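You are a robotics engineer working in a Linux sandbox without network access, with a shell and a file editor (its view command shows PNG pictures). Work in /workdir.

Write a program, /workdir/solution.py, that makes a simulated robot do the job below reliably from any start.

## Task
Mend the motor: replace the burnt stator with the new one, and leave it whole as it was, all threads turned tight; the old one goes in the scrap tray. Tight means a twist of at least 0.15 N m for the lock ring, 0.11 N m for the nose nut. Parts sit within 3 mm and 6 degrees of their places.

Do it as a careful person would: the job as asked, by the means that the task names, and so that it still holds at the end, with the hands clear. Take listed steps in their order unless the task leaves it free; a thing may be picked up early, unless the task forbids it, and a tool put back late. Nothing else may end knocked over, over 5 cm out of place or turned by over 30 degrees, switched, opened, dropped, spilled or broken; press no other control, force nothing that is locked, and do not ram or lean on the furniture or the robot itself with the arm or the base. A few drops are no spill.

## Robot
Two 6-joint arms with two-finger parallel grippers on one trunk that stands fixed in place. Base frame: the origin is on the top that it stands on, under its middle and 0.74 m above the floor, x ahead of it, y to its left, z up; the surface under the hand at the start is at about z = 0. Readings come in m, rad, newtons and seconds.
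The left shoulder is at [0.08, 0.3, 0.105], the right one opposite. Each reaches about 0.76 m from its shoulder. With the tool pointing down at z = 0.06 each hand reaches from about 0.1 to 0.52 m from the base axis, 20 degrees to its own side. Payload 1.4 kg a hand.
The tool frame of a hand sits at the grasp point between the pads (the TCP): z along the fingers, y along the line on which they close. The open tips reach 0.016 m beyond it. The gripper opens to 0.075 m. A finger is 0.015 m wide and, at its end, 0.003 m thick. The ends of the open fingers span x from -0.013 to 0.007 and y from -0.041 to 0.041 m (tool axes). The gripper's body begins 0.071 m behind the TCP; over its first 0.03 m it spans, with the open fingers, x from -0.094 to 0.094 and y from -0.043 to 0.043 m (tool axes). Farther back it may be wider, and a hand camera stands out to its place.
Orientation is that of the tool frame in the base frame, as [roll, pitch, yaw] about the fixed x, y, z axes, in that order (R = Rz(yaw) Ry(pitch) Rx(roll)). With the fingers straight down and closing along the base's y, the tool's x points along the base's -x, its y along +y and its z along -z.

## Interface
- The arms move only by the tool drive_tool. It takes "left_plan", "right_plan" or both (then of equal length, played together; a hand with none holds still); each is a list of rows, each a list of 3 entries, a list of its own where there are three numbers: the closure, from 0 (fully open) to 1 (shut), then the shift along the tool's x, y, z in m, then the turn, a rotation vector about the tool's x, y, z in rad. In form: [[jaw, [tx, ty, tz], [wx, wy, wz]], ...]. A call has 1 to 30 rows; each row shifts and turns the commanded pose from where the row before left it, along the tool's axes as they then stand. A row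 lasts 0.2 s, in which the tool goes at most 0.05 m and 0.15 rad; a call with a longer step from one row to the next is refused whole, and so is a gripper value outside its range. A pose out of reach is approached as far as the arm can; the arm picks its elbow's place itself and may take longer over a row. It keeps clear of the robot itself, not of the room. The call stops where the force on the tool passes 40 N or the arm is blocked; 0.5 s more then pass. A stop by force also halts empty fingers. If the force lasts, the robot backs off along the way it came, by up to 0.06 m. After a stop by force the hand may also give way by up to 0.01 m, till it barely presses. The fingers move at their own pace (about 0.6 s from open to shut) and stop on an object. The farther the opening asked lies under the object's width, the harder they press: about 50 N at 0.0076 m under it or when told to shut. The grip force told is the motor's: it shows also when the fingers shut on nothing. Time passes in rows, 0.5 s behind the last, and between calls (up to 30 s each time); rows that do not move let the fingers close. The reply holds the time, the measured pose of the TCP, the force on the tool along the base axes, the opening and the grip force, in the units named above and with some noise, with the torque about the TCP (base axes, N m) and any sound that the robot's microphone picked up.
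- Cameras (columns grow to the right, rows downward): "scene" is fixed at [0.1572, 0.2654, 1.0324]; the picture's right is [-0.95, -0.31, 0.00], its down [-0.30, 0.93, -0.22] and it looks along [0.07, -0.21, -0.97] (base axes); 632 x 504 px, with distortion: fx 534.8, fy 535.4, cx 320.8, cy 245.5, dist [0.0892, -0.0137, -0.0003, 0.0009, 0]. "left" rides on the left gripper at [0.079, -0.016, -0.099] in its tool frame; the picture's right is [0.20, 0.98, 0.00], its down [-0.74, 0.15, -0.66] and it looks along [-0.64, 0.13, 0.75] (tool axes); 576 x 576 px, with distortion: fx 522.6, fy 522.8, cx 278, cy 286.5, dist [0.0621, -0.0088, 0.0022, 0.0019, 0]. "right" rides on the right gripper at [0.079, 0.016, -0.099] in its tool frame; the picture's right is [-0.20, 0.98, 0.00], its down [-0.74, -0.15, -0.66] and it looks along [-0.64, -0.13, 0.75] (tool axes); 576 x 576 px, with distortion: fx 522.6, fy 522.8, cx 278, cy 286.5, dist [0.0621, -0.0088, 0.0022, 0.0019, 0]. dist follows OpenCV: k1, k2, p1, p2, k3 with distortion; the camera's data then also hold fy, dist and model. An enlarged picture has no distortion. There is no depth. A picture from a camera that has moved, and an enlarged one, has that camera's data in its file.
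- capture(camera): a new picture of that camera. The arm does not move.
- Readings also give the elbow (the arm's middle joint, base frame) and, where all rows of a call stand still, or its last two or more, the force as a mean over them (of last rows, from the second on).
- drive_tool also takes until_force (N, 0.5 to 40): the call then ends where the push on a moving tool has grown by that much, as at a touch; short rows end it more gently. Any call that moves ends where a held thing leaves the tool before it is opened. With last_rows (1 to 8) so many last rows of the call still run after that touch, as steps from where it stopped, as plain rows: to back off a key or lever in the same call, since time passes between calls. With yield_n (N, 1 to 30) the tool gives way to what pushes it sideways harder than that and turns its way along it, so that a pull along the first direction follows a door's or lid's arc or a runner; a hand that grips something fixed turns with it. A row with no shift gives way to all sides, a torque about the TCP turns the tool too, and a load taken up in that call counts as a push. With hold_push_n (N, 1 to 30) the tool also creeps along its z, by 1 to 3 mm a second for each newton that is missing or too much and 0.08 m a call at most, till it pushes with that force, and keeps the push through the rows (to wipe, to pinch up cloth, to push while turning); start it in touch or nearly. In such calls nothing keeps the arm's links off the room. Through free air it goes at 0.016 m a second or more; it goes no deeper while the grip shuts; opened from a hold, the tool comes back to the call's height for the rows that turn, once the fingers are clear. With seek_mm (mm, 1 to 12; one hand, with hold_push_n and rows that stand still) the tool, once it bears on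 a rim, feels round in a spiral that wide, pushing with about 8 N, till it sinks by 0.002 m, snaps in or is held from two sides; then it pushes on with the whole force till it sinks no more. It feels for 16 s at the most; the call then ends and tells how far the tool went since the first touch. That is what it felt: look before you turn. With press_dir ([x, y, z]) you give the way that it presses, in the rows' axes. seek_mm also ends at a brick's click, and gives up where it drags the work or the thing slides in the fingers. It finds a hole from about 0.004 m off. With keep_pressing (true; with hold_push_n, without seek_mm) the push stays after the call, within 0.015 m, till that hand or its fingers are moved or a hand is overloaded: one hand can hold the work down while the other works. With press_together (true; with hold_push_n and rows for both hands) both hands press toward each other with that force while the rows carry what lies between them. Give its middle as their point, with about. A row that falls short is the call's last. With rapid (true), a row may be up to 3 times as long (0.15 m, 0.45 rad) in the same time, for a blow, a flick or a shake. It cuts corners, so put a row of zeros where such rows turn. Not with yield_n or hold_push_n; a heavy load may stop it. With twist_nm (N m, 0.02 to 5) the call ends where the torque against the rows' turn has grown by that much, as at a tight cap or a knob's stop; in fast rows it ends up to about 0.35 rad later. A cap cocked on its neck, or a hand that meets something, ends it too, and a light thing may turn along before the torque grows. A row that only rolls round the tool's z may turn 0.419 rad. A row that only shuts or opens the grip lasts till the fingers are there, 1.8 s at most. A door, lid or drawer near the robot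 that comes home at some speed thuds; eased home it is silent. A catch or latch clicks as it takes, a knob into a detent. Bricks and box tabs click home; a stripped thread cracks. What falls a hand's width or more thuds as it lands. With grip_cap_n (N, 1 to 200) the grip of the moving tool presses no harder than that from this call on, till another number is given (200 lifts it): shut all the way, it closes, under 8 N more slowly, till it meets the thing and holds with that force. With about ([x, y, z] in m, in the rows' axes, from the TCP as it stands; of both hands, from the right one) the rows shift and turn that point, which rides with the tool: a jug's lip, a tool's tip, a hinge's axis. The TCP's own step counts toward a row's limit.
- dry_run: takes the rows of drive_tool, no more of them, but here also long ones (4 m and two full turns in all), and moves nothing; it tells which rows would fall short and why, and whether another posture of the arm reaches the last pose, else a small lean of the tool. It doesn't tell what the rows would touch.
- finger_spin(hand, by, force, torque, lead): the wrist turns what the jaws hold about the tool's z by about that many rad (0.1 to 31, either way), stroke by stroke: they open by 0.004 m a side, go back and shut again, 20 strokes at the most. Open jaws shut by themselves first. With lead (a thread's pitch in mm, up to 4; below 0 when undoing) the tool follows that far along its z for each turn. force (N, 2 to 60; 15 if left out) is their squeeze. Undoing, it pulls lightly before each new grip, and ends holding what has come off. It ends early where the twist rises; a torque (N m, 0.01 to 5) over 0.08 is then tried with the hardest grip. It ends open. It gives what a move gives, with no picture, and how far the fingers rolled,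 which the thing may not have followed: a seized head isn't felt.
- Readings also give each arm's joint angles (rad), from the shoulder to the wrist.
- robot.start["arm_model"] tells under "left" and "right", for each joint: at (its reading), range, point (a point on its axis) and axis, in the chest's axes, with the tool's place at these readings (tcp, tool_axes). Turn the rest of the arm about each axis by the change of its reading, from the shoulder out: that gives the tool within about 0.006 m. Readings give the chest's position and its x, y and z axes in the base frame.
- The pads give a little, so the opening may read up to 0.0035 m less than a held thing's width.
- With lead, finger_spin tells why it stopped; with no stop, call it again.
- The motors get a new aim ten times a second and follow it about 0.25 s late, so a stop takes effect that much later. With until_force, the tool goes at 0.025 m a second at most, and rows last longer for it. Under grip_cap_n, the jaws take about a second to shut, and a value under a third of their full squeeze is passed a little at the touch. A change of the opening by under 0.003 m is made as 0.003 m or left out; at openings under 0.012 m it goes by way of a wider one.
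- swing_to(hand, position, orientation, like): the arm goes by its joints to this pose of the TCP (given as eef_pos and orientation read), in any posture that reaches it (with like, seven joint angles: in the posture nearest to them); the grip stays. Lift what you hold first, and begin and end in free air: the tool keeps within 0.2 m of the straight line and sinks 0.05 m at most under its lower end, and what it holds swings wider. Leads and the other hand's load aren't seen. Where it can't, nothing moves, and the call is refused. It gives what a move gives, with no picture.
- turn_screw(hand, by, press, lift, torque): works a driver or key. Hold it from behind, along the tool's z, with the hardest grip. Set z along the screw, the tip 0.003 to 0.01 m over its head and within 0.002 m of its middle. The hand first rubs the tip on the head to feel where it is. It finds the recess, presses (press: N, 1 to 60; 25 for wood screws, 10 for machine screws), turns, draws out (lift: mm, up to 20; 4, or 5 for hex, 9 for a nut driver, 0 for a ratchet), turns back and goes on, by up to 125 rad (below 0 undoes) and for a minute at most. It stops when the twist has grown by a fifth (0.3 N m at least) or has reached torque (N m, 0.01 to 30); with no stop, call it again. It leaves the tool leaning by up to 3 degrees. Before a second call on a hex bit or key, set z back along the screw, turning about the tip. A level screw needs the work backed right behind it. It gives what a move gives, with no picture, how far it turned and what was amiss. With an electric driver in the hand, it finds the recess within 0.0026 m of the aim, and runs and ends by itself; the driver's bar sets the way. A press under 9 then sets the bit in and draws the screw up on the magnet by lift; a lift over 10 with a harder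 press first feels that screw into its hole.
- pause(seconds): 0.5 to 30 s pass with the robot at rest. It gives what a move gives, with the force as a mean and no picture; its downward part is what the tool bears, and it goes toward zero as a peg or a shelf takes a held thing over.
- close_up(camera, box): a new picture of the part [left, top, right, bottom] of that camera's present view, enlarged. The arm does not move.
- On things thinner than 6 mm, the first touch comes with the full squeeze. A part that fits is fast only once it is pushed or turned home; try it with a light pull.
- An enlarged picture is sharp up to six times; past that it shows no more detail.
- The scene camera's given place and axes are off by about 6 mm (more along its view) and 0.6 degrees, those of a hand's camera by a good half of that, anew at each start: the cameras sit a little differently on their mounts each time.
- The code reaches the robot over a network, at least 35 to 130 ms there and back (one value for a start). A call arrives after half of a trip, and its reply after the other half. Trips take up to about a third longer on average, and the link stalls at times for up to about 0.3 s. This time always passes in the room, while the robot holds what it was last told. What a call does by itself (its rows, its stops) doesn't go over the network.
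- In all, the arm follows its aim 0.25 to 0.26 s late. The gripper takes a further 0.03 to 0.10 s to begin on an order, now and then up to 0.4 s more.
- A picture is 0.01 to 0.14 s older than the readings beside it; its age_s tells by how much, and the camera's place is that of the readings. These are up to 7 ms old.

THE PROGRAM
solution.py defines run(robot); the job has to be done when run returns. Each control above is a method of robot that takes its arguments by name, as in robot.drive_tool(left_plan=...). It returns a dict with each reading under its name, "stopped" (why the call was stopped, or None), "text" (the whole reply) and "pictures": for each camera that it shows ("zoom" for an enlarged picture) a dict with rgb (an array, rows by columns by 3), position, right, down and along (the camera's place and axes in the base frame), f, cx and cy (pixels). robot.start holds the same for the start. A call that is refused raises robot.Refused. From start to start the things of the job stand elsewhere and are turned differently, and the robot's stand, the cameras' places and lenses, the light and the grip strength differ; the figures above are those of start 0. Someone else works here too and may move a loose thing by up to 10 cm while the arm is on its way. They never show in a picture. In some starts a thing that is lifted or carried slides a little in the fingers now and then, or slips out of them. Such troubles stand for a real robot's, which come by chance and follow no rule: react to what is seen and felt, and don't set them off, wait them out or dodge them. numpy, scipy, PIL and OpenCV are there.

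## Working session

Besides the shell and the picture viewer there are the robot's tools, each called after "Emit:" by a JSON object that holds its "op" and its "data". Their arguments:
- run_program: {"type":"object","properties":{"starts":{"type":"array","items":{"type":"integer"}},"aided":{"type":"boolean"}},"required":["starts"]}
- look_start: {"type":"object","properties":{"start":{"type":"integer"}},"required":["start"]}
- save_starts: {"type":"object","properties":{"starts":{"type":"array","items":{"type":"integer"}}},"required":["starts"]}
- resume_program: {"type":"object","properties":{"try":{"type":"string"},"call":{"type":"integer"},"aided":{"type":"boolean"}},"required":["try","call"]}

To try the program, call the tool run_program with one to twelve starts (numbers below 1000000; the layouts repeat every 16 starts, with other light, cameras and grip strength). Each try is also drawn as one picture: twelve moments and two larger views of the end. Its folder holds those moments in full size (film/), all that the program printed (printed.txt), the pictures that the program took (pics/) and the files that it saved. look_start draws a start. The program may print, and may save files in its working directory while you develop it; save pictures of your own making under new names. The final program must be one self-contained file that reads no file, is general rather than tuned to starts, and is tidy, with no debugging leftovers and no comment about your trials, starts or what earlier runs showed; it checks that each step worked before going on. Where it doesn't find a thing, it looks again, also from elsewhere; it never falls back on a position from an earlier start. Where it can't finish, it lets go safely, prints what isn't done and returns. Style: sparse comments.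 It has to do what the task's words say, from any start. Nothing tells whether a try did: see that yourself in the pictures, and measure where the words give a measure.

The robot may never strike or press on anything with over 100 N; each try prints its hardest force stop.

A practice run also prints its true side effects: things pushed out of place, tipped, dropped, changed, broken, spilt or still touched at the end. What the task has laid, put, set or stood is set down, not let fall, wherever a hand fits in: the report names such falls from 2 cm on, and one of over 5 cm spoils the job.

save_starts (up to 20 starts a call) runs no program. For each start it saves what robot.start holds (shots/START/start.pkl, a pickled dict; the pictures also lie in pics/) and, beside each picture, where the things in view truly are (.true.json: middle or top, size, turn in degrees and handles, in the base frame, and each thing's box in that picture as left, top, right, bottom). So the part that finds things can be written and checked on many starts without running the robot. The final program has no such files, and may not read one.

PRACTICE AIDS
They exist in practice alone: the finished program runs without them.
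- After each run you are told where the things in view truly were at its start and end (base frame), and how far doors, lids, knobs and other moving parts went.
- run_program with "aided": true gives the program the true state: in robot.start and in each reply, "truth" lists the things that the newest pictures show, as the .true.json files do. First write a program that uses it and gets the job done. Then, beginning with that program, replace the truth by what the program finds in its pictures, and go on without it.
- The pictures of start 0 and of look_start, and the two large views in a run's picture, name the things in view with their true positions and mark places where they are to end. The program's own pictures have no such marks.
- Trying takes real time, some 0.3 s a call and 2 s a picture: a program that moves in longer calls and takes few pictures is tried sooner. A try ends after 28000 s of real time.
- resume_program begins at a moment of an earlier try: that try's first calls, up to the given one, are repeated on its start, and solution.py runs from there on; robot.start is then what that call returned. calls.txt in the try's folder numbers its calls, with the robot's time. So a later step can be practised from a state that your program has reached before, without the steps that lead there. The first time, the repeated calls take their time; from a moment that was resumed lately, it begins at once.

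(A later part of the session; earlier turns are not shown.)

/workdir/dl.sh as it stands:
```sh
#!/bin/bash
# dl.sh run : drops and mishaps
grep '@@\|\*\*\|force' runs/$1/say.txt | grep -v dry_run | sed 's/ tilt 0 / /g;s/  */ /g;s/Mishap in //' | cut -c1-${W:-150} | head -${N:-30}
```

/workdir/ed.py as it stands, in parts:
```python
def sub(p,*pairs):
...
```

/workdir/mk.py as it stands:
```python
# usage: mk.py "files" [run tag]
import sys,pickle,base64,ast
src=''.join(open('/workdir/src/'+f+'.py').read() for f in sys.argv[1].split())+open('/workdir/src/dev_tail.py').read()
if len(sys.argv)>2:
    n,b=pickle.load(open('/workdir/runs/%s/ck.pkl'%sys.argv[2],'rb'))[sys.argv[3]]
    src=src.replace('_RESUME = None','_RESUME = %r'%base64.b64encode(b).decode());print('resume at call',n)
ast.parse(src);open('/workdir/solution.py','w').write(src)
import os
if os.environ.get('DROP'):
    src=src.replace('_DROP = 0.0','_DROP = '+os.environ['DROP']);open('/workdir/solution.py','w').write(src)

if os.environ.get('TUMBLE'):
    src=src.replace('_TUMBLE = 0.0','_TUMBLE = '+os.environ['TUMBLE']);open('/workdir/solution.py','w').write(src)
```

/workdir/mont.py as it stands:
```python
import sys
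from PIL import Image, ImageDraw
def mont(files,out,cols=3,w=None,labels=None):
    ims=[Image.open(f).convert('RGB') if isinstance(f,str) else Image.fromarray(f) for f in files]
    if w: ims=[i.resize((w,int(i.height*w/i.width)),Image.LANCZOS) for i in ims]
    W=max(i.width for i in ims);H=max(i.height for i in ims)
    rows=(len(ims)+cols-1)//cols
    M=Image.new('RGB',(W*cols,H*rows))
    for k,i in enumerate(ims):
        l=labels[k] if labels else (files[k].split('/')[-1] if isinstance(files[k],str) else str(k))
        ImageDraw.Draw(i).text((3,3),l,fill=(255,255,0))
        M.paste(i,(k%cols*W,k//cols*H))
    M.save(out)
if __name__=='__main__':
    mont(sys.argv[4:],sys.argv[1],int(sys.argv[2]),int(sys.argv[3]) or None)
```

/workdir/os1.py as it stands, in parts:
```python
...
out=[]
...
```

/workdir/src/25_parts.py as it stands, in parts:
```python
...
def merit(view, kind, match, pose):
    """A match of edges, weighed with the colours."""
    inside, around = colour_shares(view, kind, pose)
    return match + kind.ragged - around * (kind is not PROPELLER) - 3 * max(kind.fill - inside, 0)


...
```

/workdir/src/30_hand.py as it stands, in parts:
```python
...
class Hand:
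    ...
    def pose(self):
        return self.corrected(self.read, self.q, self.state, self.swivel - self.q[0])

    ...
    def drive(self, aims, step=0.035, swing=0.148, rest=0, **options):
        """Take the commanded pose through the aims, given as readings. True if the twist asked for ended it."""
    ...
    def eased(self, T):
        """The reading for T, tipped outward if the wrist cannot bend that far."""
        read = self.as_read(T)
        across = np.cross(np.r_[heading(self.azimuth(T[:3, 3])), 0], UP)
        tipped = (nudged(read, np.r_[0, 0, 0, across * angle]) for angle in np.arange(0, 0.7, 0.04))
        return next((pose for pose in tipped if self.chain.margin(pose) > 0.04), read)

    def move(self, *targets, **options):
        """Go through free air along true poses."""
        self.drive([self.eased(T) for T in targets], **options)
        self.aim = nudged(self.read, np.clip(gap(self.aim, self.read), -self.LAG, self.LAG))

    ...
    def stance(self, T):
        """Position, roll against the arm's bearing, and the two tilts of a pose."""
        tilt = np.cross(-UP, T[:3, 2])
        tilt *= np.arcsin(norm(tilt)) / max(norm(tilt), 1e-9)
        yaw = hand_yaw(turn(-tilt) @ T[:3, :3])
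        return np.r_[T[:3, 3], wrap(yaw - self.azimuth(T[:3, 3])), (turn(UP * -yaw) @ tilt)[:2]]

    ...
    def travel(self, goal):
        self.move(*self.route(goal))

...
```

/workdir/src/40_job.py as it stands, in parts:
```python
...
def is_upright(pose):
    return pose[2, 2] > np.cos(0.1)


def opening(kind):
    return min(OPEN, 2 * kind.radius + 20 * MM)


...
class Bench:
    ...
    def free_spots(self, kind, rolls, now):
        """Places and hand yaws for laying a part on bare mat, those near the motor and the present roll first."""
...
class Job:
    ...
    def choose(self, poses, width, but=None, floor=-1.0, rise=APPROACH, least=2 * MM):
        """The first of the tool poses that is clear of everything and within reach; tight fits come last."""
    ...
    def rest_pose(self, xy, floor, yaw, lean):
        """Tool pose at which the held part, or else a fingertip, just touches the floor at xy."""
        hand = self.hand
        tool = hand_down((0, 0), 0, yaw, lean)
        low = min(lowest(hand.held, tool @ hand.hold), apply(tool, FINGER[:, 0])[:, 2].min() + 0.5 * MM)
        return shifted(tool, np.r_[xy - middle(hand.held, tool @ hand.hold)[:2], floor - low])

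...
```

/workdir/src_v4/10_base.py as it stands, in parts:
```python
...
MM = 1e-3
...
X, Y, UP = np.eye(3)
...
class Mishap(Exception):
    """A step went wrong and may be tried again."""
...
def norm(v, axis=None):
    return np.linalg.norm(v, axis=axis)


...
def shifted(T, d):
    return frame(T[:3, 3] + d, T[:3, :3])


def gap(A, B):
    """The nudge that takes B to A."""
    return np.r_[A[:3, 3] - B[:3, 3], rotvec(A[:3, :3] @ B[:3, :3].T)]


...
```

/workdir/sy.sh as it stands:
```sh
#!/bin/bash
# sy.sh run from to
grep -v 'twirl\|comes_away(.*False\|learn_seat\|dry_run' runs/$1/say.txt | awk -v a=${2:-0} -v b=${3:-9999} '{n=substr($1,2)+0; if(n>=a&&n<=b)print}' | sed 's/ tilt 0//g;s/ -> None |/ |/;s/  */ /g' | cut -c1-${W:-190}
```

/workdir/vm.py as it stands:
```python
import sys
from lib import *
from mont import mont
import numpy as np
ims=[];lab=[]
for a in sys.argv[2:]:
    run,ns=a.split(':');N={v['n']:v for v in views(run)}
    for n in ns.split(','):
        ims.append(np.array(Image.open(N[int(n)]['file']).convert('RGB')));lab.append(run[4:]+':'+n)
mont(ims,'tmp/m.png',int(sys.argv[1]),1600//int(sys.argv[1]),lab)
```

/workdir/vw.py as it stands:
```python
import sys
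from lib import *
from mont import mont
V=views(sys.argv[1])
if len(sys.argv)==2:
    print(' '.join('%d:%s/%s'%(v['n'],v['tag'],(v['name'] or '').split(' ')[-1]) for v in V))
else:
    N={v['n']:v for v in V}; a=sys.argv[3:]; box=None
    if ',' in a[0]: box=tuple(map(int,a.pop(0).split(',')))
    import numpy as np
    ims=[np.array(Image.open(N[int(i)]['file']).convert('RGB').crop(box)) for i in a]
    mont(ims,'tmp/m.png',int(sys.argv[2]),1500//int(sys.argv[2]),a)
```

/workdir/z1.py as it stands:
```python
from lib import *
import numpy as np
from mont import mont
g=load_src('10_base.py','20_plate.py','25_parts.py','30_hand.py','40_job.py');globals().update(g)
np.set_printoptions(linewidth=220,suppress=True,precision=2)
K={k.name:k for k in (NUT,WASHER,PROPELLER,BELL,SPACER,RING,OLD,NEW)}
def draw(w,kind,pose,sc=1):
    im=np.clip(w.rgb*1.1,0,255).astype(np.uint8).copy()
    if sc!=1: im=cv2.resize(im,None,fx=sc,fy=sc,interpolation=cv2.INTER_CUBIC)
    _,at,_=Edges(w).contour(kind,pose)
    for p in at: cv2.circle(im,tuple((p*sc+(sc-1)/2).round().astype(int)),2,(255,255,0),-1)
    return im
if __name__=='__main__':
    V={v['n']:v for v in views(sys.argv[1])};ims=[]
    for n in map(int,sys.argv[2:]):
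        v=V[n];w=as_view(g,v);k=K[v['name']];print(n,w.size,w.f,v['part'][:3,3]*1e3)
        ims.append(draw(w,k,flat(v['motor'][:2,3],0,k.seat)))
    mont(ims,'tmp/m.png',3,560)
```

View /workdir/tmp/m.png

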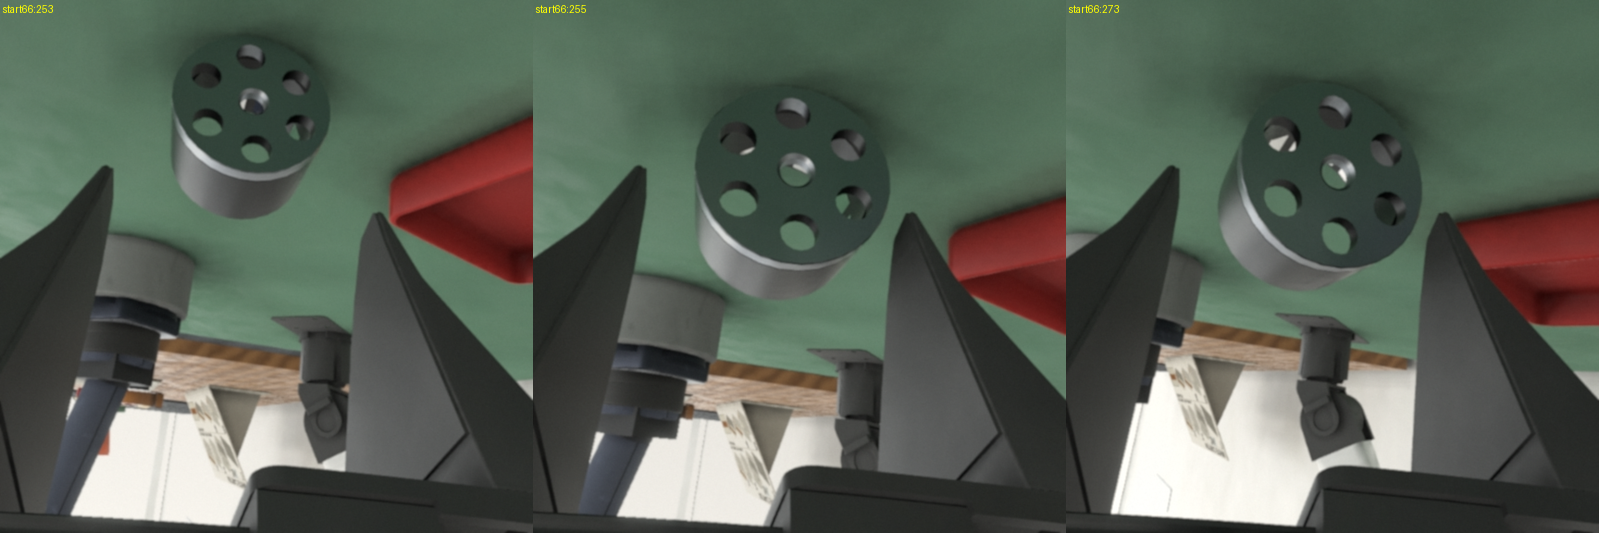

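```bash
cd /workdir && cat ed.py && cat > tmp/e1.py <<'E'
import sys; sys.path.insert(0,'/workdir')
from ed import sub
sub('10_base', 'import itertools\n', 'import itertools\nimport re\n',
'''class Trouble(Exception):''', '''class Short(Mishap):
    """The arm fell short of a pose."""


class Trouble(Exception):''')
sub('30_hand', '''            if stop or norm(gap(self.aim, part[-1])[:3]) > 8 * MM:
                raise Mishap(stop or 'out of reach')
''', '''            if stop:
                raise Mishap(stop)
            if norm(gap(self.aim, part[-1])[:3]) > 8 * MM:
                raise Short('out of reach')
''',
'''        """Go through free air along true poses."""
        self.drive([self.eased(T) for T in targets], **options)
''', '''        """Go through free air along true poses; a few on the way that the arm cannot reach are left out."""
        aims = [self.eased(T) for T in targets]
        for left in range(8, -1, -1):
            try:
                self.drive(aims, **options)
                break
            except Short:
                aims = aims[np.argmin([norm(gap(aim, self.read) * [1, 1, 1, 0.1, 0.1, 0.1]) for aim in aims]) + 1:]
                if not aims or not left:
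                    raise
''',
'''        return not any('fall short' in key for key in reply)
''', '''        short = [int(row) for key in reply if 'fall short' in key for row in re.findall(r'\\d+', reply[key].split('(')[0])]
        # The first rows only lead away from where the hand is now.
        return all(row <= min(6, len(route) - 8) for row in short)
''')
sub('40_job', '''            yield merit(view, kind, match, pose) + (0 if is_upright(known) else 0.15), pose
''', '''            yield merit(view, kind, match, pose) if is_upright(known) else match + 0.15, pose
''',
'''        poses = (self.rest_pose(xy, 0, yaw, np.clip(lean, -most, most))
                 for most in (0.8, 0.73, 0.65, 0.5) for xy, yaw in self.bench.free_spots(kind, rolls, hand.stance(hand.pose)[3]))
        tool = self.choose(poses, opening(kind))
        if tool is None:
            raise Trouble('there is no room for the ' + kind.name)
''', '''        spots = list(self.bench.free_spots(kind, rolls, hand.stance(hand.pose)[3]))
        for most in (0.8, 0.73, 0.65, 0.5, 0.25):
            tool = self.choose((self.rest_pose(xy, 0, yaw, np.clip(lean, -most, most)) for xy, yaw in spots), opening(kind))
            if tool is not None:
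                break
        else:
            raise Trouble('there is no room for the ' + kind.name)
''',
'''        hand.travel(shifted(tool, UP * 12 * MM))
        for step in np.array''', '''        hand.move(shifted(tool, UP * 12 * MM))
        for step in np.array''')
E
python3 tmp/e1.py && cat > tmp/tm.py <<'E'
import time,sys
sys.path.insert(0,'/workdir')
E
grep -n "free_spots" src/40_job.py; cat lib.py | head -40
```

```text
def sub(p,*pairs):
    p='/workdir/src/'+p+'.py';s=open(p).read()
    for a,b in zip(pairs[::2],pairs[1::2]):
        if isinstance(a,tuple):
            i=s.index(a[0]);j=s.index(a[1],i) if a[1] else len(s);s=s[:i]+b+s[j:]
        else:
            assert s.count(a)==1,(s.count(a),a);s=s.replace(a,b)
    open(p,'w').write(s)
185:    def free_spots(self, kind, rolls, now):
481:        spots = list(self.bench.free_spots(kind, rolls, hand.stance(hand.pose)[3]))
import sys,glob,json,pickle,os
from PIL import Image
def load_src(*files):
    g={'__name__':'sol'}
    src=''.join(open('/workdir/src/'+f).read() for f in files)
    exec(compile(src,'sol','exec'),g);return {k:v for k,v in g.items() if k!='__name__'}
def pic(f):
    f=f[:-4] if f.endswith('.png') else f
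    import numpy as np
    p=json.load(open(f+'.json'));p['rgb']=np.array(Image.open(f+'.png').convert('RGB'));return p
def views(run):
    import numpy as np
    V=pickle.load(open('/workdir/runs/%s/views.pkl'%run,'rb'))
    F=sorted((f for f in glob.glob('/workdir/runs/%s/pics/*.png'%run) if not os.path.basename(f).startswith('000') and 'right' not in f),key=lambda f:int(os.path.basename(f).split('_')[0]))
    assert len(F)==len(V),(len(F),len(V))
    for v,f in zip(V,F): v['file']=f
    return V
def as_view(g,v):
    import numpy as np
    w=g['View'](pic(v['file']),v['gain']); w.pose=v['pose']
    if v['tag']!='scene': w.hidden=g['hand_mask'](w,g['inverse'](v['tool'])@v['pose'],v['width'])
    return w
```

```bash
cd /workdir && cat > tmp/e1.py <<'E'
import sys; sys.path.insert(0,'/workdir')
from ed import sub
sub('40_job', '''        spots = list(self.bench.free_spots(kind, rolls, hand.stance(hand.pose)[3]))
        for most in (0.8, 0.73, 0.65, 0.5, 0.25):
''', '''        for most in (0.8, 0.73, 0.65, 0.5, 0.25):
            spots = self.bench.free_spots(kind, rolls, hand.stance(hand.pose)[3])
''')
E
python3 tmp/e1.py && python3 mk.py "10_base 20_plate 25_parts 30_hand 40_job" && grep -n "^_TUMBLE\|^_DROP" solution.py
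```

```text
2037:_DROP = 0.0
2061:_TUMBLE = 0.0
```

Emit:
{"op": "run_program", "data": {"starts": [80,81,82,83,84,85,86,87,88,89,92,93], "aided": true}}

```text
start 80: the program ran to its end; ended at 918 s after 660 calls; force stops 0; side effects: none; picture: runs/030_start80/film.png
truly, at the start (base frame, m): new stator middle [0.19, 0.178, 0.007], turned 155.0 degrees; rotor bell middle [0.325, 0.099, 0.041], turned -135.0 degrees; long propeller middle [0.325, 0.099, 0.065], turned -135.0 degrees; propeller washer middle [0.325, 0.099, 0.074], turned -135.0 degrees; lock ring middle [0.325, 0.099, 0.04], turned -135.0 degrees; nose nut middle [0.325, 0.099, 0.091], turned -135.0 degrees; scrap tray top [0.168, -0.098, 0.004], turned -47.0 degrees; scrap tray middle [0.168, -0.098, 0.013], turned -47.0 degrees; leaflet middle [0.558, -0.138, 0.133], turned -121.0 degrees
truly, at the end (base frame, m): new stator middle [0.326, 0.099, 0.029], turned 162.0 degrees; rotor bell middle [0.325, 0.099, 0.041], turned -136.0 degrees; long propeller middle [0.325, 0.099, 0.065], turned -133.0 degrees; propeller washer middle [0.325, 0.099, 0.074], turned -124.0 degrees; lock ring middle [0.325, 0.099, 0.04], turned -128.0 degrees; nose nut middle [0.325, 0.099, 0.091], turned -51.0 degrees; burnt stator middle [0.167, -0.101, 0.011], turned 141.0 degrees; scrap tray top [0.168, -0.098, 0.004], turned -47.0 degrees; scrap tray middle [0.168, -0.098, 0.013], turned -47.0 degrees; leaflet middle [0.558, -0.138, 0.133], turned -121.0 degrees

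start 81: the program ran to its end; ended at 867 s after 637 calls; force stops 0; side effects: none; picture: runs/030_start81/film.png
truly, at the start (base frame, m): new stator middle [0.186, 0.123, 0.007], turned 135.0 degrees; rotor bell middle [0.396, 0.17, 0.041], turned -135.0 degrees; long propeller middle [0.396, 0.17, 0.065], turned -135.0 degrees; propeller washer middle [0.396, 0.17, 0.074], turned -135.0 degrees; nose nut middle [0.396, 0.17, 0.091], turned -135.0 degrees; burnt stator middle [0.396, 0.17, 0.029], turned -135.0 degrees; scrap tray top [0.326, -0.001, 0.004], turned -147.0 degrees; scrap tray middle [0.326, -0.001, 0.013], turned -147.0 degrees; leaflet middle [0.638, -0.055, 0.133], turned -121.0 degrees
truly, at the end (base frame, m): new stator middle [0.396, 0.17, 0.029], turned 157.0 degrees; rotor bell middle [0.396, 0.169, 0.041], turned -49.0 degrees; long propeller middle [0.396, 0.17, 0.065], turned -135.0 degrees; propeller washer middle [0.396, 0.169, 0.074], turned -143.0 degrees; lock ring middle [0.396, 0.17, 0.04], turned -141.0 degrees; nose nut middle [0.396, 0.17, 0.091], turned -71.0 degrees; burnt stator middle [0.325, -0.003, 0.011], turned -163.0 degrees; scrap tray top [0.326, -0.001, 0.004], turned -147.0 degrees; scrap tray middle [0.326, -0.001, 0.013], turned -147.0 degrees; leaflet middle [0.638, -0.055, 0.133], turned -121.0 degrees

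start 82: the program ran to its end; ended at 870 s after 624 calls; force stops 0; side effects: none; picture: runs/030_start82/film.png
truly, at the start (base frame, m): new stator middle [0.197, 0.255, 0.007], turned 24.0 degrees; rotor bell middle [0.361, 0.205, 0.041], turned -135.0 degrees; long propeller middle [0.361, 0.205, 0.065], turned -135.0 degrees; propeller washer middle [0.361, 0.205, 0.074], turned -135.0 degrees; nose nut middle [0.361, 0.205, 0.091], turned -135.0 degrees; burnt stator middle [0.361, 0.205, 0.029], turned -135.0 degrees; scrap tray top [0.291, 0.025, 0.004], turned 115.0 degrees; scrap tray middle [0.291, 0.025, 0.013], turned 115.0 degrees; leaflet middle [0.608, -0.011, 0.133], turned -128.0 degrees
truly, at the end (base frame, m): new stator middle [0.361, 0.205, 0.029], turned 12.0 degrees; rotor bell middle [0.361, 0.206, 0.041], turned -135.0 degrees; long propeller middle [0.361, 0.205, 0.065], turned -136.0 degrees; propeller washer middle [0.36, 0.205, 0.074], turned -129.0 degrees; lock ring middle [0.361, 0.205, 0.04], turned -135.0 degrees; nose nut middle [0.361, 0.205, 0.091], turned -58.0 degrees; burnt stator middle [0.287, 0.02, 0.011], turned -86.0 degrees; scrap tray top [0.291, 0.025, 0.004], turned 115.0 degrees; scrap tray middle [0.291, 0.025, 0.013], turned 115.0 degrees; leaflet middle [0.608, -0.011, 0.133], turned -128.0 degrees

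start 83: the program ran to its end; ended at 912 s after 653 calls; force stops 0; side effects: none; picture: runs/030_start83/film.png
truly, at the start (base frame, m): new stator middle [0.136, 0.209, 0.007], turned -159.0 degrees; rotor bell middle [0.29, 0.134, 0.041], turned -135.0 degrees; long propeller middle [0.29, 0.134, 0.065], turned -135.0 degrees; propeller washer middle [0.29, 0.134, 0.074], turned -135.0 degrees; nose nut middle [0.29, 0.134, 0.091], turned -135.0 degrees; scrap tray top [0.244, -0.026, 0.004], turned -126.0 degrees; scrap tray middle [0.244, -0.026, 0.013], turned -126.0 degrees; leaflet middle [0.579, -0.016, 0.133], turned -139.0 degrees
truly, at the end (base frame, m): new stator middle [0.29, 0.134, 0.029], turned -179.0 degrees; rotor bell middle [0.29, 0.134, 0.041], turned -136.0 degrees; long propeller middle [0.29, 0.134, 0.065], turned -135.0 degrees; propeller washer middle [0.29, 0.135, 0.074], turned -137.0 degrees; lock ring middle [0.29, 0.134, 0.04], turned -119.0 degrees; nose nut middle [0.29, 0.134, 0.091], turned -41.0 degrees; burnt stator middle [0.244, -0.029, 0.011], turned -162.0 degrees; scrap tray top [0.244, -0.026, 0.004], turned -126.0 degrees; scrap tray middle [0.244, -0.026, 0.013], turned -126.0 degrees; leaflet middle [0.579, -0.016, 0.133], turned -139.0 degrees

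start 84: the program ran to its end; ended at 900 s after 675 calls; force stops 0; side effects: none; picture: runs/030_start84/film.png
truly, at the start (base frame, m): new stator middle [0.454, 0.113, 0.007], turned -35.0 degrees; rotor bell middle [0.325, 0.17, 0.041], turned -135.0 degrees; long propeller middle [0.325, 0.17, 0.065], turned -135.0 degrees; propeller washer middle [0.325, 0.17, 0.074], turned -135.0 degrees; nose nut middle [0.325, 0.17, 0.091], turned -135.0 degrees; burnt stator middle [0.325, 0.17, 0.029], turned -135.0 degrees; scrap tray top [0.226, 0.024, 0.004], turned -69.0 degrees; scrap tray middle [0.226, 0.024, 0.013], turned -69.0 degrees; leaflet middle [0.602, -0.117, 0.133], turned -135.0 degrees
truly, at the end (base frame, m): new stator middle [0.326, 0.169, 0.029], turned -43.0 degrees; rotor bell middle [0.325, 0.17, 0.041], turned -135.0 degrees; long propeller middle [0.325, 0.17, 0.065], turned -133.0 degrees; propeller washer middle [0.325, 0.17, 0.074], turned -142.0 degrees; lock ring middle [0.325, 0.17, 0.04], turned -133.0 degrees; nose nut middle [0.325, 0.17, 0.091], turned -78.0 degrees; burnt stator middle [0.225, 0.028, 0.011], turned -101.0 degrees; scrap tray top [0.226, 0.024, 0.004], turned -69.0 degrees; scrap tray middle [0.226, 0.024, 0.013], turned -69.0 degrees; leaflet middle [0.602, -0.117, 0.133], turned -135.0 degrees

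start 85: the program ran to its end; ended at 861 s after 623 calls; force stops 0; side effects: none; picture: runs/030_start85/film.png
truly, at the start (base frame, m): new stator middle [0.122, 0.021, 0.007], turned 151.0 degrees; rotor bell middle [0.361, 0.205, 0.041], turned -135.0 degrees; long propeller middle [0.361, 0.205, 0.065], turned -135.0 degrees; propeller washer middle [0.361, 0.205, 0.074], turned -135.0 degrees; nose nut middle [0.361, 0.205, 0.091], turned -135.0 degrees; burnt stator middle [0.361, 0.205, 0.029], turned -135.0 degrees; scrap tray top [0.255, -0.014, 0.004], turned -135.0 degrees; leaflet middle [0.611, 0.046, 0.133], turned -148.0 degrees; scrap tray middle [0.255, -0.014, 0.013], turned -135.0 degrees
truly, at the end (base frame, m): new stator middle [0.361, 0.205, 0.029], turned -149.0 degrees; rotor bell middle [0.36, 0.205, 0.041], turned -134.0 degrees; long propeller middle [0.361, 0.205, 0.065], turned -135.0 degrees; propeller washer middle [0.36, 0.206, 0.074], turned -132.0 degrees; lock ring middle [0.361, 0.205, 0.04], turned -134.0 degrees; nose nut middle [0.361, 0.205, 0.091], turned -71.0 degrees; burnt stator middle [0.25, -0.007, 0.011], turned -165.0 degrees; scrap tray top [0.255, -0.014, 0.004], turned -135.0 degrees; scrap tray middle [0.255, -0.014, 0.013], turned -135.0 degrees; leaflet middle [0.611, 0.046, 0.133], turned -148.0 degrees

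start 86: the program ran to its end; ended at 877 s after 635 calls; force stops 0; side effects: none; picture: runs/030_start86/film.png
truly, at the start (base frame, m): new stator middle [0.269, 0.049, 0.007], turned 134.0 degrees; rotor bell middle [0.255, 0.17, 0.041], turned -135.0 degrees; long propeller middle [0.255, 0.17, 0.065], turned -135.0 degrees; propeller washer middle [0.255, 0.17, 0.074], turned -135.0 degrees; nose nut middle [0.255, 0.17, 0.091], turned -135.0 degrees; scrap tray top [0.13, 0.092, 0.004], turned 126.0 degrees; leaflet middle [0.568, 0.04, 0.133], turned -120.0 degrees; scrap tray middle [0.13, 0.092, 0.013], turned 126.0 degrees
truly, at the end (base frame, m): new stator middle [0.255, 0.17, 0.029], turned 151.0 degrees; rotor bell middle [0.255, 0.169, 0.041], turned -137.0 degrees; long propeller middle [0.255, 0.169, 0.065], turned -134.0 degrees; propeller washer middle [0.254, 0.17, 0.074], turned -136.0 degrees; lock ring middle [0.255, 0.17, 0.04], turned -126.0 degrees; nose nut middle [0.255, 0.17, 0.091], turned -40.0 degrees; burnt stator middle [0.13, 0.092, 0.011], turned -66.0 degrees; scrap tray top [0.13, 0.092, 0.004], turned 126.0 degrees; scrap tray middle [0.13, 0.092, 0.013], turned 126.0 degrees; leaflet middle [0.568, 0.04, 0.133], turned -120.0 degrees

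start 87: the simulator could not run this start; take another

start 88: the program ran to its end; ended at 912 s after 652 calls; force stops 0; side effects: none; picture: runs/030_start88/film.png
truly, at the start (base frame, m): new stator middle [0.188, 0.022, 0.007], turned -106.0 degrees; rotor bell middle [0.325, 0.099, 0.041], turned -135.0 degrees; long propeller middle [0.325, 0.099, 0.065], turned -135.0 degrees; propeller washer middle [0.325, 0.099, 0.074], turned -135.0 degrees; nose nut middle [0.325, 0.099, 0.091], turned -135.0 degrees; burnt stator middle [0.325, 0.099, 0.029], turned -135.0 degrees; scrap tray top [0.219, -0.12, 0.004], turned -135.0 degrees; scrap tray middle [0.219, -0.12, 0.013], turned -135.0 degrees; leaflet middle [0.579, -0.121, 0.133], turned -137.0 degrees
truly, at the end (base frame, m): new stator middle [0.326, 0.099, 0.029], turned -78.0 degrees; rotor bell middle [0.325, 0.099, 0.041], turned -50.0 degrees; long propeller middle [0.325, 0.099, 0.065], turned -136.0 degrees; propeller washer middle [0.325, 0.099, 0.074], turned -137.0 degrees; lock ring middle [0.325, 0.099, 0.04], turned -122.0 degrees; nose nut middle [0.325, 0.099, 0.091], turned -38.0 degrees; burnt stator middle [0.219, -0.116, 0.011], turned -146.0 degrees; scrap tray top [0.219, -0.12, 0.004], turned -135.0 degrees; scrap tray middle [0.219, -0.12, 0.013], turned -135.0 degrees; leaflet middle [0.579, -0.121, 0.133], turned -137.0 degrees

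start 89: the program ran to its end; ended at 979 s after 706 calls; force stops 0; side effects: none; picture: runs/030_start89/film.png
truly, at the start (base frame, m): new stator middle [0.399, 0.135, 0.007], turned -145.0 degrees; rotor bell middle [0.29, 0.134, 0.041], turned -135.0 degrees; long propeller middle [0.29, 0.134, 0.065], turned -135.0 degrees; propeller washer middle [0.29, 0.134, 0.074], turned -135.0 degrees; nose nut middle [0.29, 0.134, 0.091], turned -135.0 degrees; scrap tray top [0.184, -0.085, 0.004], turned -135.0 degrees; leaflet middle [0.464, -0.159, 0.133], turned -123.0 degrees; scrap tray middle [0.184, -0.085, 0.013], turned -135.0 degrees
truly, at the end (base frame, m): new stator middle [0.29, 0.134, 0.029], turned -144.0 degrees; rotor bell middle [0.29, 0.135, 0.041], turned 47.0 degrees; long propeller middle [0.29, 0.135, 0.065], turned -140.0 degrees; propeller washer middle [0.29, 0.134, 0.074], turned -140.0 degrees; lock ring middle [0.29, 0.134, 0.04], turned -125.0 degrees; nose nut middle [0.29, 0.134, 0.091], turned -44.0 degrees; burnt stator middle [0.184, -0.08, 0.011], turned -148.0 degrees; scrap tray top [0.184, -0.085, 0.004], turned -135.0 degrees; leaflet middle [0.464, -0.159, 0.133], turned -123.0 degrees; scrap tray middle [0.184, -0.085, 0.013], turned -135.0 degrees

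start 92: the program ran to its end; ended at 854 s after 630 calls; force stops 0; side effects: none; picture: runs/030_start92/film.png
truly, at the start (base frame, m): new stator middle [0.437, 0.031, 0.007], turned 36.0 degrees; rotor bell middle [0.361, 0.134, 0.041], turned -135.0 degrees; long propeller middle [0.361, 0.134, 0.065], turned -135.0 degrees; propeller washer middle [0.361, 0.134, 0.074], turned -135.0 degrees; lock ring middle [0.361, 0.134, 0.04], turned -135.0 degrees; nose nut middle [0.361, 0.134, 0.091], turned -135.0 degrees; burnt stator middle [0.361, 0.134, 0.029], turned -135.0 degrees; scrap tray top [0.235, -0.044, 0.004], turned -59.0 degrees; leaflet middle [0.598, -0.192, 0.133], turned -134.0 degrees; scrap tray middle [0.235, -0.044, 0.013], turned -59.0 degrees
truly, at the end (base frame, m): new stator middle [0.361, 0.135, 0.029], turned 44.0 degrees; rotor bell middle [0.36, 0.134, 0.041], turned -49.0 degrees; long propeller middle [0.361, 0.134, 0.065], turned -134.0 degrees; propeller washer middle [0.36, 0.134, 0.074], turned -55.0 degrees; lock ring middle [0.361, 0.134, 0.04], turned -148.0 degrees; nose nut middle [0.361, 0.134, 0.091], turned -74.0 degrees; burnt stator middle [0.241, -0.038, 0.011], turned 104.0 degrees; scrap tray top [0.235, -0.044, 0.004], turned -59.0 degrees; leaflet middle [0.598, -0.192, 0.133], turned -134.0 degrees; scrap tray middle [0.235, -0.044, 0.013], turned -59.0 degrees

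start 93: the program ran to its end; ended at 848 s after 632 calls; force stops 0; side effects: none; picture: runs/030_start93/film.png
truly, at the start (base frame, m): new stator middle [0.182, 0.245, 0.007], turned 115.0 degrees; rotor bell middle [0.29, 0.205, 0.041], turned -135.0 degrees; long propeller middle [0.29, 0.205, 0.065], turned -135.0 degrees; propeller washer middle [0.29, 0.205, 0.074], turned -135.0 degrees; nose nut middle [0.29, 0.205, 0.091], turned -135.0 degrees; scrap tray top [0.184, -0.014, 0.004], turned -135.0 degrees; scrap tray middle [0.184, -0.014, 0.013], turned -135.0 degrees; leaflet middle [0.529, -0.014, 0.133], turned -126.0 degrees
truly, at the end (base frame, m): new stator middle [0.29, 0.205, 0.029], turned 94.0 degrees; rotor bell middle [0.29, 0.205, 0.041], turned -134.0 degrees; long propeller middle [0.29, 0.205, 0.065], turned -136.0 degrees; propeller washer middle [0.29, 0.205, 0.074], turned -137.0 degrees; lock ring middle [0.29, 0.205, 0.04], turned -125.0 degrees; nose nut middle [0.29, 0.205, 0.091], turned -60.0 degrees; burnt stator middle [0.18, -0.012, 0.011], turned -159.0 degrees; scrap tray top [0.184, -0.014, 0.004], turned -135.0 degrees; scrap tray middle [0.184, -0.014, 0.013], turned -135.0 degrees; leaflet middle [0.529, -0.014, 0.133], turned -126.0 degrees
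```

```bash
cd /workdir; for s in 80 81 82 83 84 85 86 88 89 92 93; do echo "== $s $(tail -1 runs/030_start$s/say.txt)"; N=6 ./dl.sh 030_start$s; grep tighten runs/030_start$s/say.txt | sed 's/.*tighten/t/;s/|.*tw/ /' | tr '\n' ' '; echo; done; ls runs/030_start80; cat runs/030_start80/printed.txt | head
```

```text
== 80 #660 t918 real 942 cpu 40 calls 660
#433 t591 ** press(0.046): the brass spacer does not go down the shaft | tcp[ 2.5 -3.8 102.9] r0.00 l0.04 w14.8 foot[ 1. -2.5 84.7] hold[ 2.7 0.1 18.1
#551 t715 ** screw_on(nut): the thread of the nose nut did not catch | tcp[ -0.6 2.4 110.5] r-1.95 l-0.00 w21.6 foot[-0.5 2.3 90.7] hold[-0.1 0.2 19.8
t(ring) -> True  0.35  t(nut) -> True  0.27  
== 81 #637 t866 real 925 cpu 40 calls 637
#184 t257 ** take_off(bell): the part slipped out of the fingers | tcp[ -0.2 -0.7 110.2] r0.00 l0.07 w18.5 tw0.05
t(ring) -> True  0.34  t(nut) -> True  0.25  
== 82 #624 t869 real 902 cpu 41 calls 624
t(ring) -> True  0.34  t(nut) -> True  0.26  
== 83 #653 t911 real 917 cpu 43 calls 653
#303 t426 ** Short in pick(stator .): out of reach | tcp[-154.5 74.6 21.9] r0.38 l0.00 w61.2 tw0.00
t(ring) -> True  0.36  t(nut) -> True  0.25  
== 84 #675 t899 real 972 cpu 45 calls 675
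#295 t400 ** pick(stator .): the new stator is not where it was | tcp[125.6 -56.3 30.1] r0.01 l-0.01 w61.2 tw-0.05
#329 t439 ** press(0.022): the new stator does not go down the shaft | tcp[ 3.8 -1.8 62.5] r0.00 l0.01 w40.1 foot[ 2.1 -0.8 45.3] hold[ 2.1 0.2 17.1] 
#333 t445 ** set_down(stator T[233.3 497. 17.1] tilt 179 yaw -131 0.0612): the part slipped out of the fingers | tcp[-92.8 328.3 32.9] r-0.01 l-0.01 w
t(ring) -> True  0.33  t(nut) -> True  0.27  
== 85 #623 t860 real 907 cpu 40 calls 623
t(ring) -> True  0.39  t(nut) -> True  0.27  
== 86 #635 t877 real 907 cpu 41 calls 635
#204 t282 ** park(spacer): the part slipped out of the fingers | tcp[ 10.7 133. 93.1] r-0.00 l0.00 w0.0 tw-0.03
t(ring) -> True  0.36  t(nut) -> True  0.25  
== 88 #652 t911 real 941 cpu 53 calls 652
#464 t624 ** pick(propeller .): the propeller is not where it was | tcp[-73.3 141. 64.3] r0.81 l0.01 w43.7 tw-0.04
#476 t642 ** search(propeller [253. 244.6]): stopped in row 7 (left hand): the arm was blocked (forearm on the robot's body); the commanded pose is no
t(ring) -> True  0.33  t(nut) -> True  0.29  
== 89 #706 t978 real 972 cpu 65 calls 706
#449 t610 ** offer(bell): the part slipped out of the fingers | tcp[ 50.7 158.4 133.5] r0.01 l-0.01 w20.5 tw-0.01
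t(ring) -> True  0.33  t(nut) -> True  0.30  
== 92 #630 t853 real 886 cpu 40 calls 630
#281 t389 ** take_off(stator): the part slipped out of the fingers | tcp[-0.5 -0.5 91.3] r-0.01 l-0.01 w7.2 tw-0.04
t(ring) -> True  0.33  t(nut) -> True  0.26  
== 93 #632 t848 real 877 cpu 41 calls 632
#436 t573 ** pick(bell .): the rotor bell is not where it was | tcp[ 0.4 162.9 73. ] r0.01 l0.00 w73.8 tw0.01
t(ring) -> True  0.35  t(nut) -> True  0.25  
calls.txt
ck.pkl
film
film.png
log.pkl
pics
printed.txt
say.txt
solution.py
views.pkl
```

View /workdir/runs/030_start89/film.png

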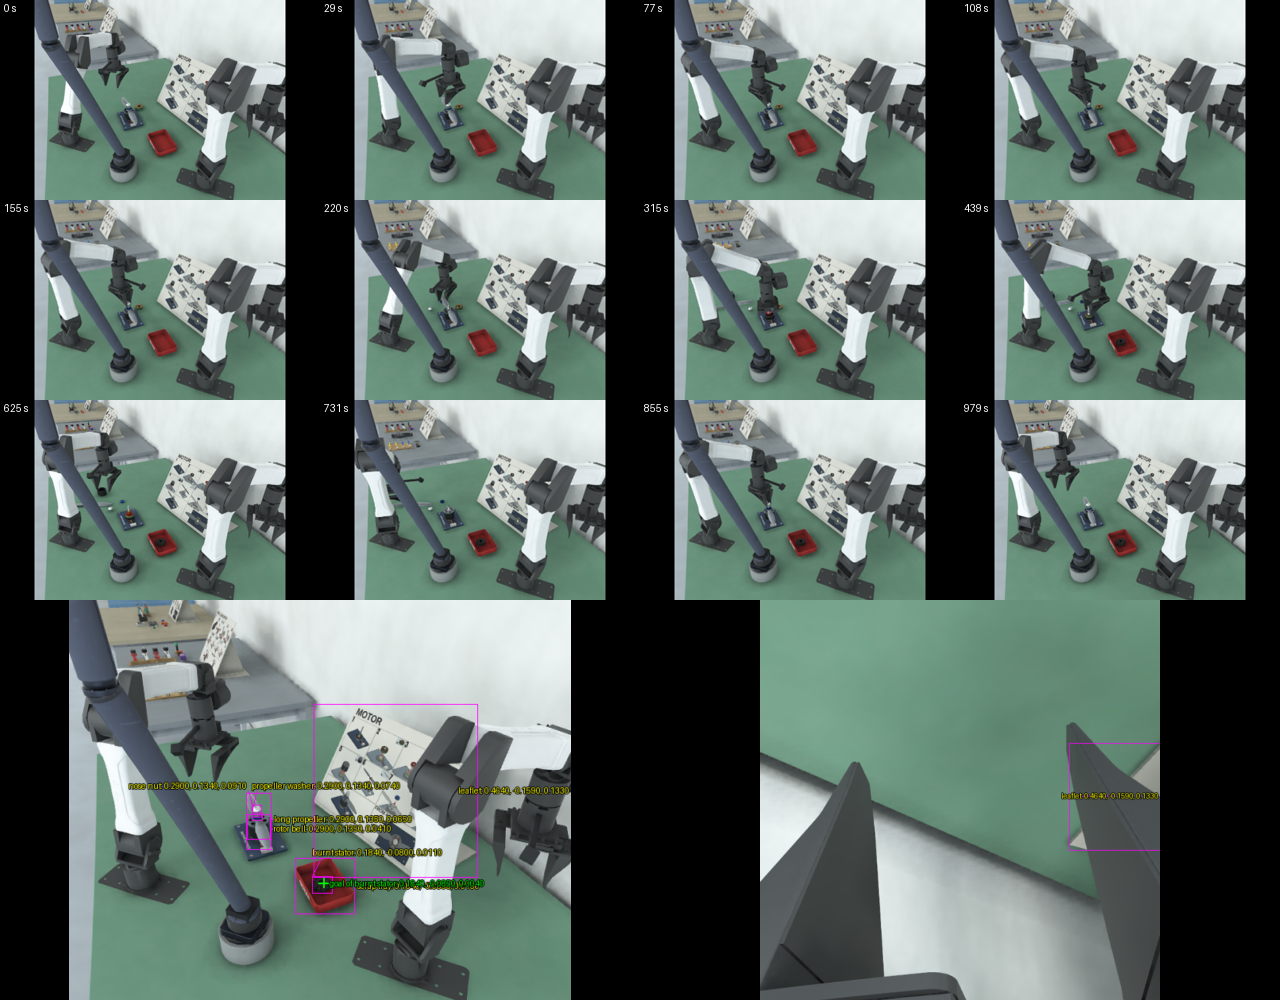

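```bash
cd /workdir && W=330 ./sy.sh 030_start88 455 490; echo; W=260 ./sy.sh 030_start83 292 315
```

```text
#456 t616 press(0.023) | tcp[ 0.2 1.4 48.9] r1.49 l0.01 w52.8 foot[ 0.3 0.4 22.3] hold[ 0.9 -0.6 26.6] 0.3 tw0.07 
#460 t619 level_on_shaft(bell .) -> 0.02335 {[0.325, 0.099] z0.023 yaw -50.0 n460}
#460 t619 put_on(propeller)
#460 t619 fetch(propeller)
#460 t619 pick(propeller .)
#464 t624 sight(propeller . [253. 244.6] 0.02) -> None {[0.191, 0.232] z0.0 yaw -150.0 n464}
#464 t624 ** Mishap in pick(propeller .): the propeller is not where it was | tcp[-73.3 141. 64.3] r0.81 l0.01 w43.7 tw-0.04
#464 t624 recover(propeller)
#465 t626 search(propeller [253. 244.6])
#468 t629 sight(propeller . [253. 244.6] 0.12) -> None {[0.191, 0.232] z0.0 yaw -150.0 n468}
#474 t638 sight(propeller . [-229.8 105.9] 0.12) -> None {[0.191, 0.232] z0.0 yaw -150.0 n474}
#476 t642 !! drive_tool ['the left forearm leant on something, up to 18 N', "stopped in row 7 (left hand): the arm was blocked (forearm on the robot's body); the commanded pose is now the measured one"]
#476 t642 ** Mishap in search(propeller [253. 244.6]): stopped in row 7 (left hand): the arm was blocked (forearm on the robot's body); the commanded pose is now the measured one | tcp[-359.6 -0.6 138.4] r-0.00 l0.30 w43.7 tw0.02
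#476 t642 recover(propeller)
#477 t643 search(propeller [253. 244.6])
#480 t648 sight(propeller . [253. 244.6] 0.12) -> None {[0.191, 0.232] z0.0 yaw -150.0 n480}
#486 t657 sight(propeller . [-227.8 105.9] 0.12) -> None {[0.191, 0.232] z0.0 yaw -150.0 n486}
#489 t664 sight(propeller . [186.2 229.9] 0.12) -> T[189.5 238.1 3.8] yaw 30 {[0.191, 0.232] z0.0 yaw -150.0 n489}
#490 t664 sharpen(propeller T[189.5 238.1 3.8] yaw 30 .) -> (0.8616 T[190.4 238. 2.2] tilt 1 yaw 30) 
#490 t664 put_on(propeller)
#490 t664 fetch(propeller)
#490 t664 pick(propeller .)

#297 t422 sight(stator . [135.4 211.3] 0.02) -> T[135.9 211.9 -1.3] tilt 1 yaw 0 {[0.136, 0.209] z0.0 yaw -159.0 n297}
#299 t423 sight(stator . [136. 211.8] 0.02) -> T[136.1 211.4 -2.1] tilt 1 yaw 0 {[0.136, 0.209] z0.0 yaw -159.0 n299}
#300 t423 sharpen(stator T[136.1 211.4 -2.1] tilt 1 yaw 0 .) -> (0.5768 T[135.1 211.9 -0.4] yaw -0) 
#303 t426 !! drive_tool ["left hand out of reach, approached as far as the arm can: row 1 (row 1: the arm would meet the robot's body; short by 0.005 m and 0.0 rad)"]
#303 t426 ** Short in pick(stator .): out of reach | tcp[-154.5 74.6 21.9] r0.38 l0.00 w61.2 tw0.00
#303 t426 recover(stator)
#304 t427 search(stator [135.1 211.9])
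#307 t431 sight(stator . [135.1 211.9] 0.12) -> T[136. 212.2 0.2] yaw 0 {[0.136, 0.209] z0.0 yaw -159.0 n307}
#308 t431 sharpen(stator T[136. 212.2 0.2] yaw 0 .) -> (0.567 T[136.1 212.2 0.1] yaw -0) 
#308 t431 put_on(stator)
#308 t431 fetch(stator)
#308 t431 pick(stator .)
```

```bash
cd /workdir && W=200 ./sy.sh 030_start80 408 470; echo;  W=200 ./sy.sh 030_start80 535 575
```

```text
#411 t562 sight(spacer . [268.7 379.5] 0.02) -> T[269.6 381.4 -5.1] yaw 20 {[0.275, 0.385] z0.0 yaw -77.0 n411}
#413 t563 sight(spacer . [269.6 381.4] 0.02) -> T[269.1 381.2 -4.2] yaw 20 {[0.275, 0.385] z0.0 yaw -77.0 n413}
#414 t563 sharpen(spacer T[269.1 381.2 -4.2] yaw 20 .) -> (0.882 T[268. 380.6 -2.3] tilt 1 yaw 20) 
#419 t569 shut(spacer T[268. 380.6 -2.3] tilt 1 yaw 20 35) | tcp[-58. 288. 15.3] r-0.01 l-0.01 w14.8 foot[-59.1 287.6 -2.3] hold[ 1.1 0. 17.7] 0.7 tw0.00 
#420 t570 offer(spacer)
#423 t573 sharpen(spacer T[328. 96. 96.8] tilt 1 yaw -37 . . 4 .) -> (0.9134 T[326.7 97.5 98.4] yaw -37) 
#423 t573 measure() | tcp[ 1.8 1.8 116.6] r0.01 l0.02 w14.8 foot[ 0.1 3.2 98.4] hold[ 2.7 0.1 18.1] 0.9 tw0.04 
#428 t580 feel_round(0.0025) | tcp[ 2.7 -4. 103. ] r0.01 l0.04 w14.8 foot[ 1.2 -2.7 84.8] hold[ 2.7 0.1 18.1] 0.9 tw0.02 
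#430 t584 feel_round(0.004) | tcp[ 2.9 -3.6 102.9] r0.00 l0.04 w14.8 foot[ 1.4 -2.3 84.8] hold[ 2.7 0.1 18.1] 0.9 tw0.00 
#432 t590 feel_round(0.0055) | tcp[ 2.5 -3.8 102.9] r0.00 l0.04 w14.8 foot[ 1. -2.5 84.7] hold[ 2.7 0.1 18.1] 0.9 tw-0.01 
#433 t591 ** Mishap in press(0.046): the brass spacer does not go down the shaft | tcp[ 2.5 -3.8 102.9] r0.00 l0.04 w14.8 foot[ 1. -2.5 84.7] hold[ 2.7 0.1 18.1] 0.9 tw-0.02
#433 t591 put_on(spacer)
#433 t591 offer(spacer)
#436 t592 sharpen(spacer T[328.8 91.2 98. ] tilt 2 yaw -39 . . 4 .) -> (0.8789 T[327.6 91.8 99.4] tilt 1 yaw -39) 
#436 t592 measure() | tcp[ 2.2 -3.5 117.7] r0.00 l0.04 w14.8 foot[ 0.9 -2.5 99.4] hold[ 2.3 -0.1 18.2] 0.9 tw-0.01 
#442 t599 press(0.046) | tcp[ 1.5 -0.7 63.1] r0.01 l0.03 w14.8 foot[ 0. 0.2 44.8] hold[ 2.3 -0.1 18.2] 0.9 tw0.04 
#446 t601 level_on_shaft(spacer .) -> 0.04406 {[0.325, 0.099] z0.046 yaw -139.0 n446}
#446 t601 put_on(bell)
#446 t601 fetch(bell)
#446 t601 pick(bell .)
#450 t605 sight(bell . [320.7 322.2] 0.02) -> T[321.1 323.2 -2.8] yaw 5 {[0.325, 0.327] z0.0 yaw -93.0 n450}
#452 t607 sight(bell . [321. 323.2] 0.02) -> T[321.4 323.6 -2.9] yaw 5 {[0.325, 0.327] z0.0 yaw -93.0 n452}
#453 t607 sharpen(bell T[321.4 323.6 -2.9] yaw 5 .) -> (0.7982 T[320.9 323.6 -2.3] tilt 1 yaw 5) 
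#458 t612 shut(bell T[320.9 323.6 -2.3] tilt 1 yaw 5 35) | tcp[ -4.7 230. 23.2] r-0.01 l-0.01 w52.9 foot[ -5.8 229.9 -2.3] hold[ 0.9 0. 25.5] 0.1 tw0.02 
#459 t613 offer(bell)
#462 t616 sharpen(bell T[329.9 97. 95.6] tilt 1 yaw -37 . . 4 .) -> (0.859 T[329.8 97.2 95.7] yaw -37) 
#462 t616 measure() | tcp[ 4.1 1.9 120.8] r0.00 l0.01 w52.9 foot[ 3.1 3. 95.7] hold[ 1.6 0.3 25.1] 0.2 tw-0.04 
#466 t619 sharpen(bell T[326.6 93.3 63.7] yaw -38 . . 4 .) -> (0.8116 T[326. 93.5 62.9] yaw -38) 
#466 t619 measure() | tcp[ 0.9 -2.1 89.4] r0.01 l-0.00 w52.9 foot[-0.6 -0.8 62.9] hold[ 2. 0.2 26.5] 0.2 tw0.00 

#535 t690 sharpen(nut T[268.4 176.5 -2.4] yaw 80 .) -> (0.8586 T[267.9 176.5 -1.8] yaw 80) 
#540 t696 shut(nut T[267.9 176.5 -1.8] yaw 80 35) | tcp[-58.8 82.4 15.8] r1.95 l-0.00 w21.6 foot[-58.9 82.3 -1.8] hold[ 0.2 0. 17.6] -0.3 tw-0.03 
#541 t696 offer(nut)
#544 t699 sharpen(nut T[325. 96. 100.] yaw 74 . . 0 .) -> (0.5459 T[324.7 95.9 100.2] tilt 1 yaw 74) 
#544 t699 measure() | tcp[ -1.8 1.6 120. ] r1.95 l-0.00 w21.6 foot[ -2. 1.7 100.2] hold[-0.1 0.2 19.8] 0.4 tw0.01 
#549 t708 feel_round(0.0025 0.0045) | tcp[ 1.3 -1.6 102.9] r1.94 l0.01 w21.6 foot[ 1.3 -1.3 83.2] hold[-0.1 0.2 19.8] 0.4 tw-0.01 
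#549 t708 screw_on(nut)
#551 t715 comes_away(0.08333) -> True | tcp[ -0.6 2.4 110.5] r-1.95 l-0.00 w21.6 foot[-0.5 2.3 90.7] hold[-0.1 0.2 19.8] 0.4 tw0.00 
#551 t715 ** Mishap in screw_on(nut): the thread of the nose nut did not catch | tcp[ -0.6 2.4 110.5] r-1.95 l-0.00 w21.6 foot[-0.5 2.3 90.7] hold[-0.1 0.2 19.8] 0.4 tw0.00
#551 t715 put_on(nut)
#551 t715 offer(nut)
#555 t723 sharpen(nut T[324.8 92. 97.3] tilt 1 yaw 73 . . 0 .) -> (0.5805 T[324.7 92. 97.8] tilt 1 yaw 73) 
#555 t723 measure() | tcp[ -1.8 -1.9 115.2] r1.95 l0.01 w21.6 foot[-2.1 -2.3 97.8] hold[ 0.7 0. 17.4] -0.1 tw-0.01 
#560 t732 feel_round(0.0025 0.0045) | tcp[ -0.6 0. 102.1] r1.95 l-0.01 w21.6 foot[-0.8 -0.7 84.6] hold[ 0.7 0. 17.4] -0.1 tw0.02 
#560 t732 screw_on(nut)
#570 t751 shut(nut T[326.7 94.3 84.7] yaw 74 35) | tcp[ 0.5 1.9 105.6] r1.95 l0.00 w21.2 foot[-0.1 0. 84.7] hold[ 2. 0. 20.9] 0.2 tw0.02 
```

```bash
cd /workdir && python3 vm.py 3 030_start88:464,468,489 && cat td.py; python3 vw.py 030_start88 | sed -n '/ 46[4-9] \| 47[0-5] /p' | head
```

```text
# sight on given views, bench rebuilt from the truth: td.py run:n[:kind] ...
from z1 import *
import time
class H: pass
NAME=lambda k:'long propeller' if k is PROPELLER else k.name
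ims=[]
for a in sys.argv[1:]:
    r,n=a.split(':')[:2];v={v['n']:v for v in views(r)}[int(n)]
    T=v['truth'];h=H();h.motor=v['motor'];h.held=None;b=Bench(h);b.stack={};k=K[v['name']]
    for o in K.values():
        t=T.get(NAME(o))
        if not t or o is k: continue
        P=flat(t['centre'][:2],t['yaw']*DEG,t['foot_top_z'][0])
        if norm(P[:2,3]-b.axis)<0.015: b.stack[o]=o.seat; b.blades=t['yaw']*DEG if o is PROPELLER else b.blades
        elif P[2,3]<0.01: b.places[o]=P
    t=T['scrap tray'];b.tray=flat(t['centre'][:2],t['yaw']*DEG);t=T[NAME(k)]
    w=as_view(g,v);t0=time.time();p=b.sight(k,w,np.array(t['centre'][:2])+.03,0.12);t1=time.time()
    print(a,'truth',t['centre'],t['tilt'],'seen',None if p is None else (middle(k,p).round(3).tolist(),round(np.degrees(np.arccos(min(1,p[2,2]))))),'%.1fs'%(t1-t0),[[round(float(x[0]),2) for x in b.likenesses(k,u,np.array(t['centre'][:2])+.03,.12)] for u in (b.without_known(w,k),w)])
    ims.append(draw(w,k,p) if p is not None else np.clip(w.rgb,0,255).astype(np.uint8))
mont(ims,'tmp/m.png',4,400)
```

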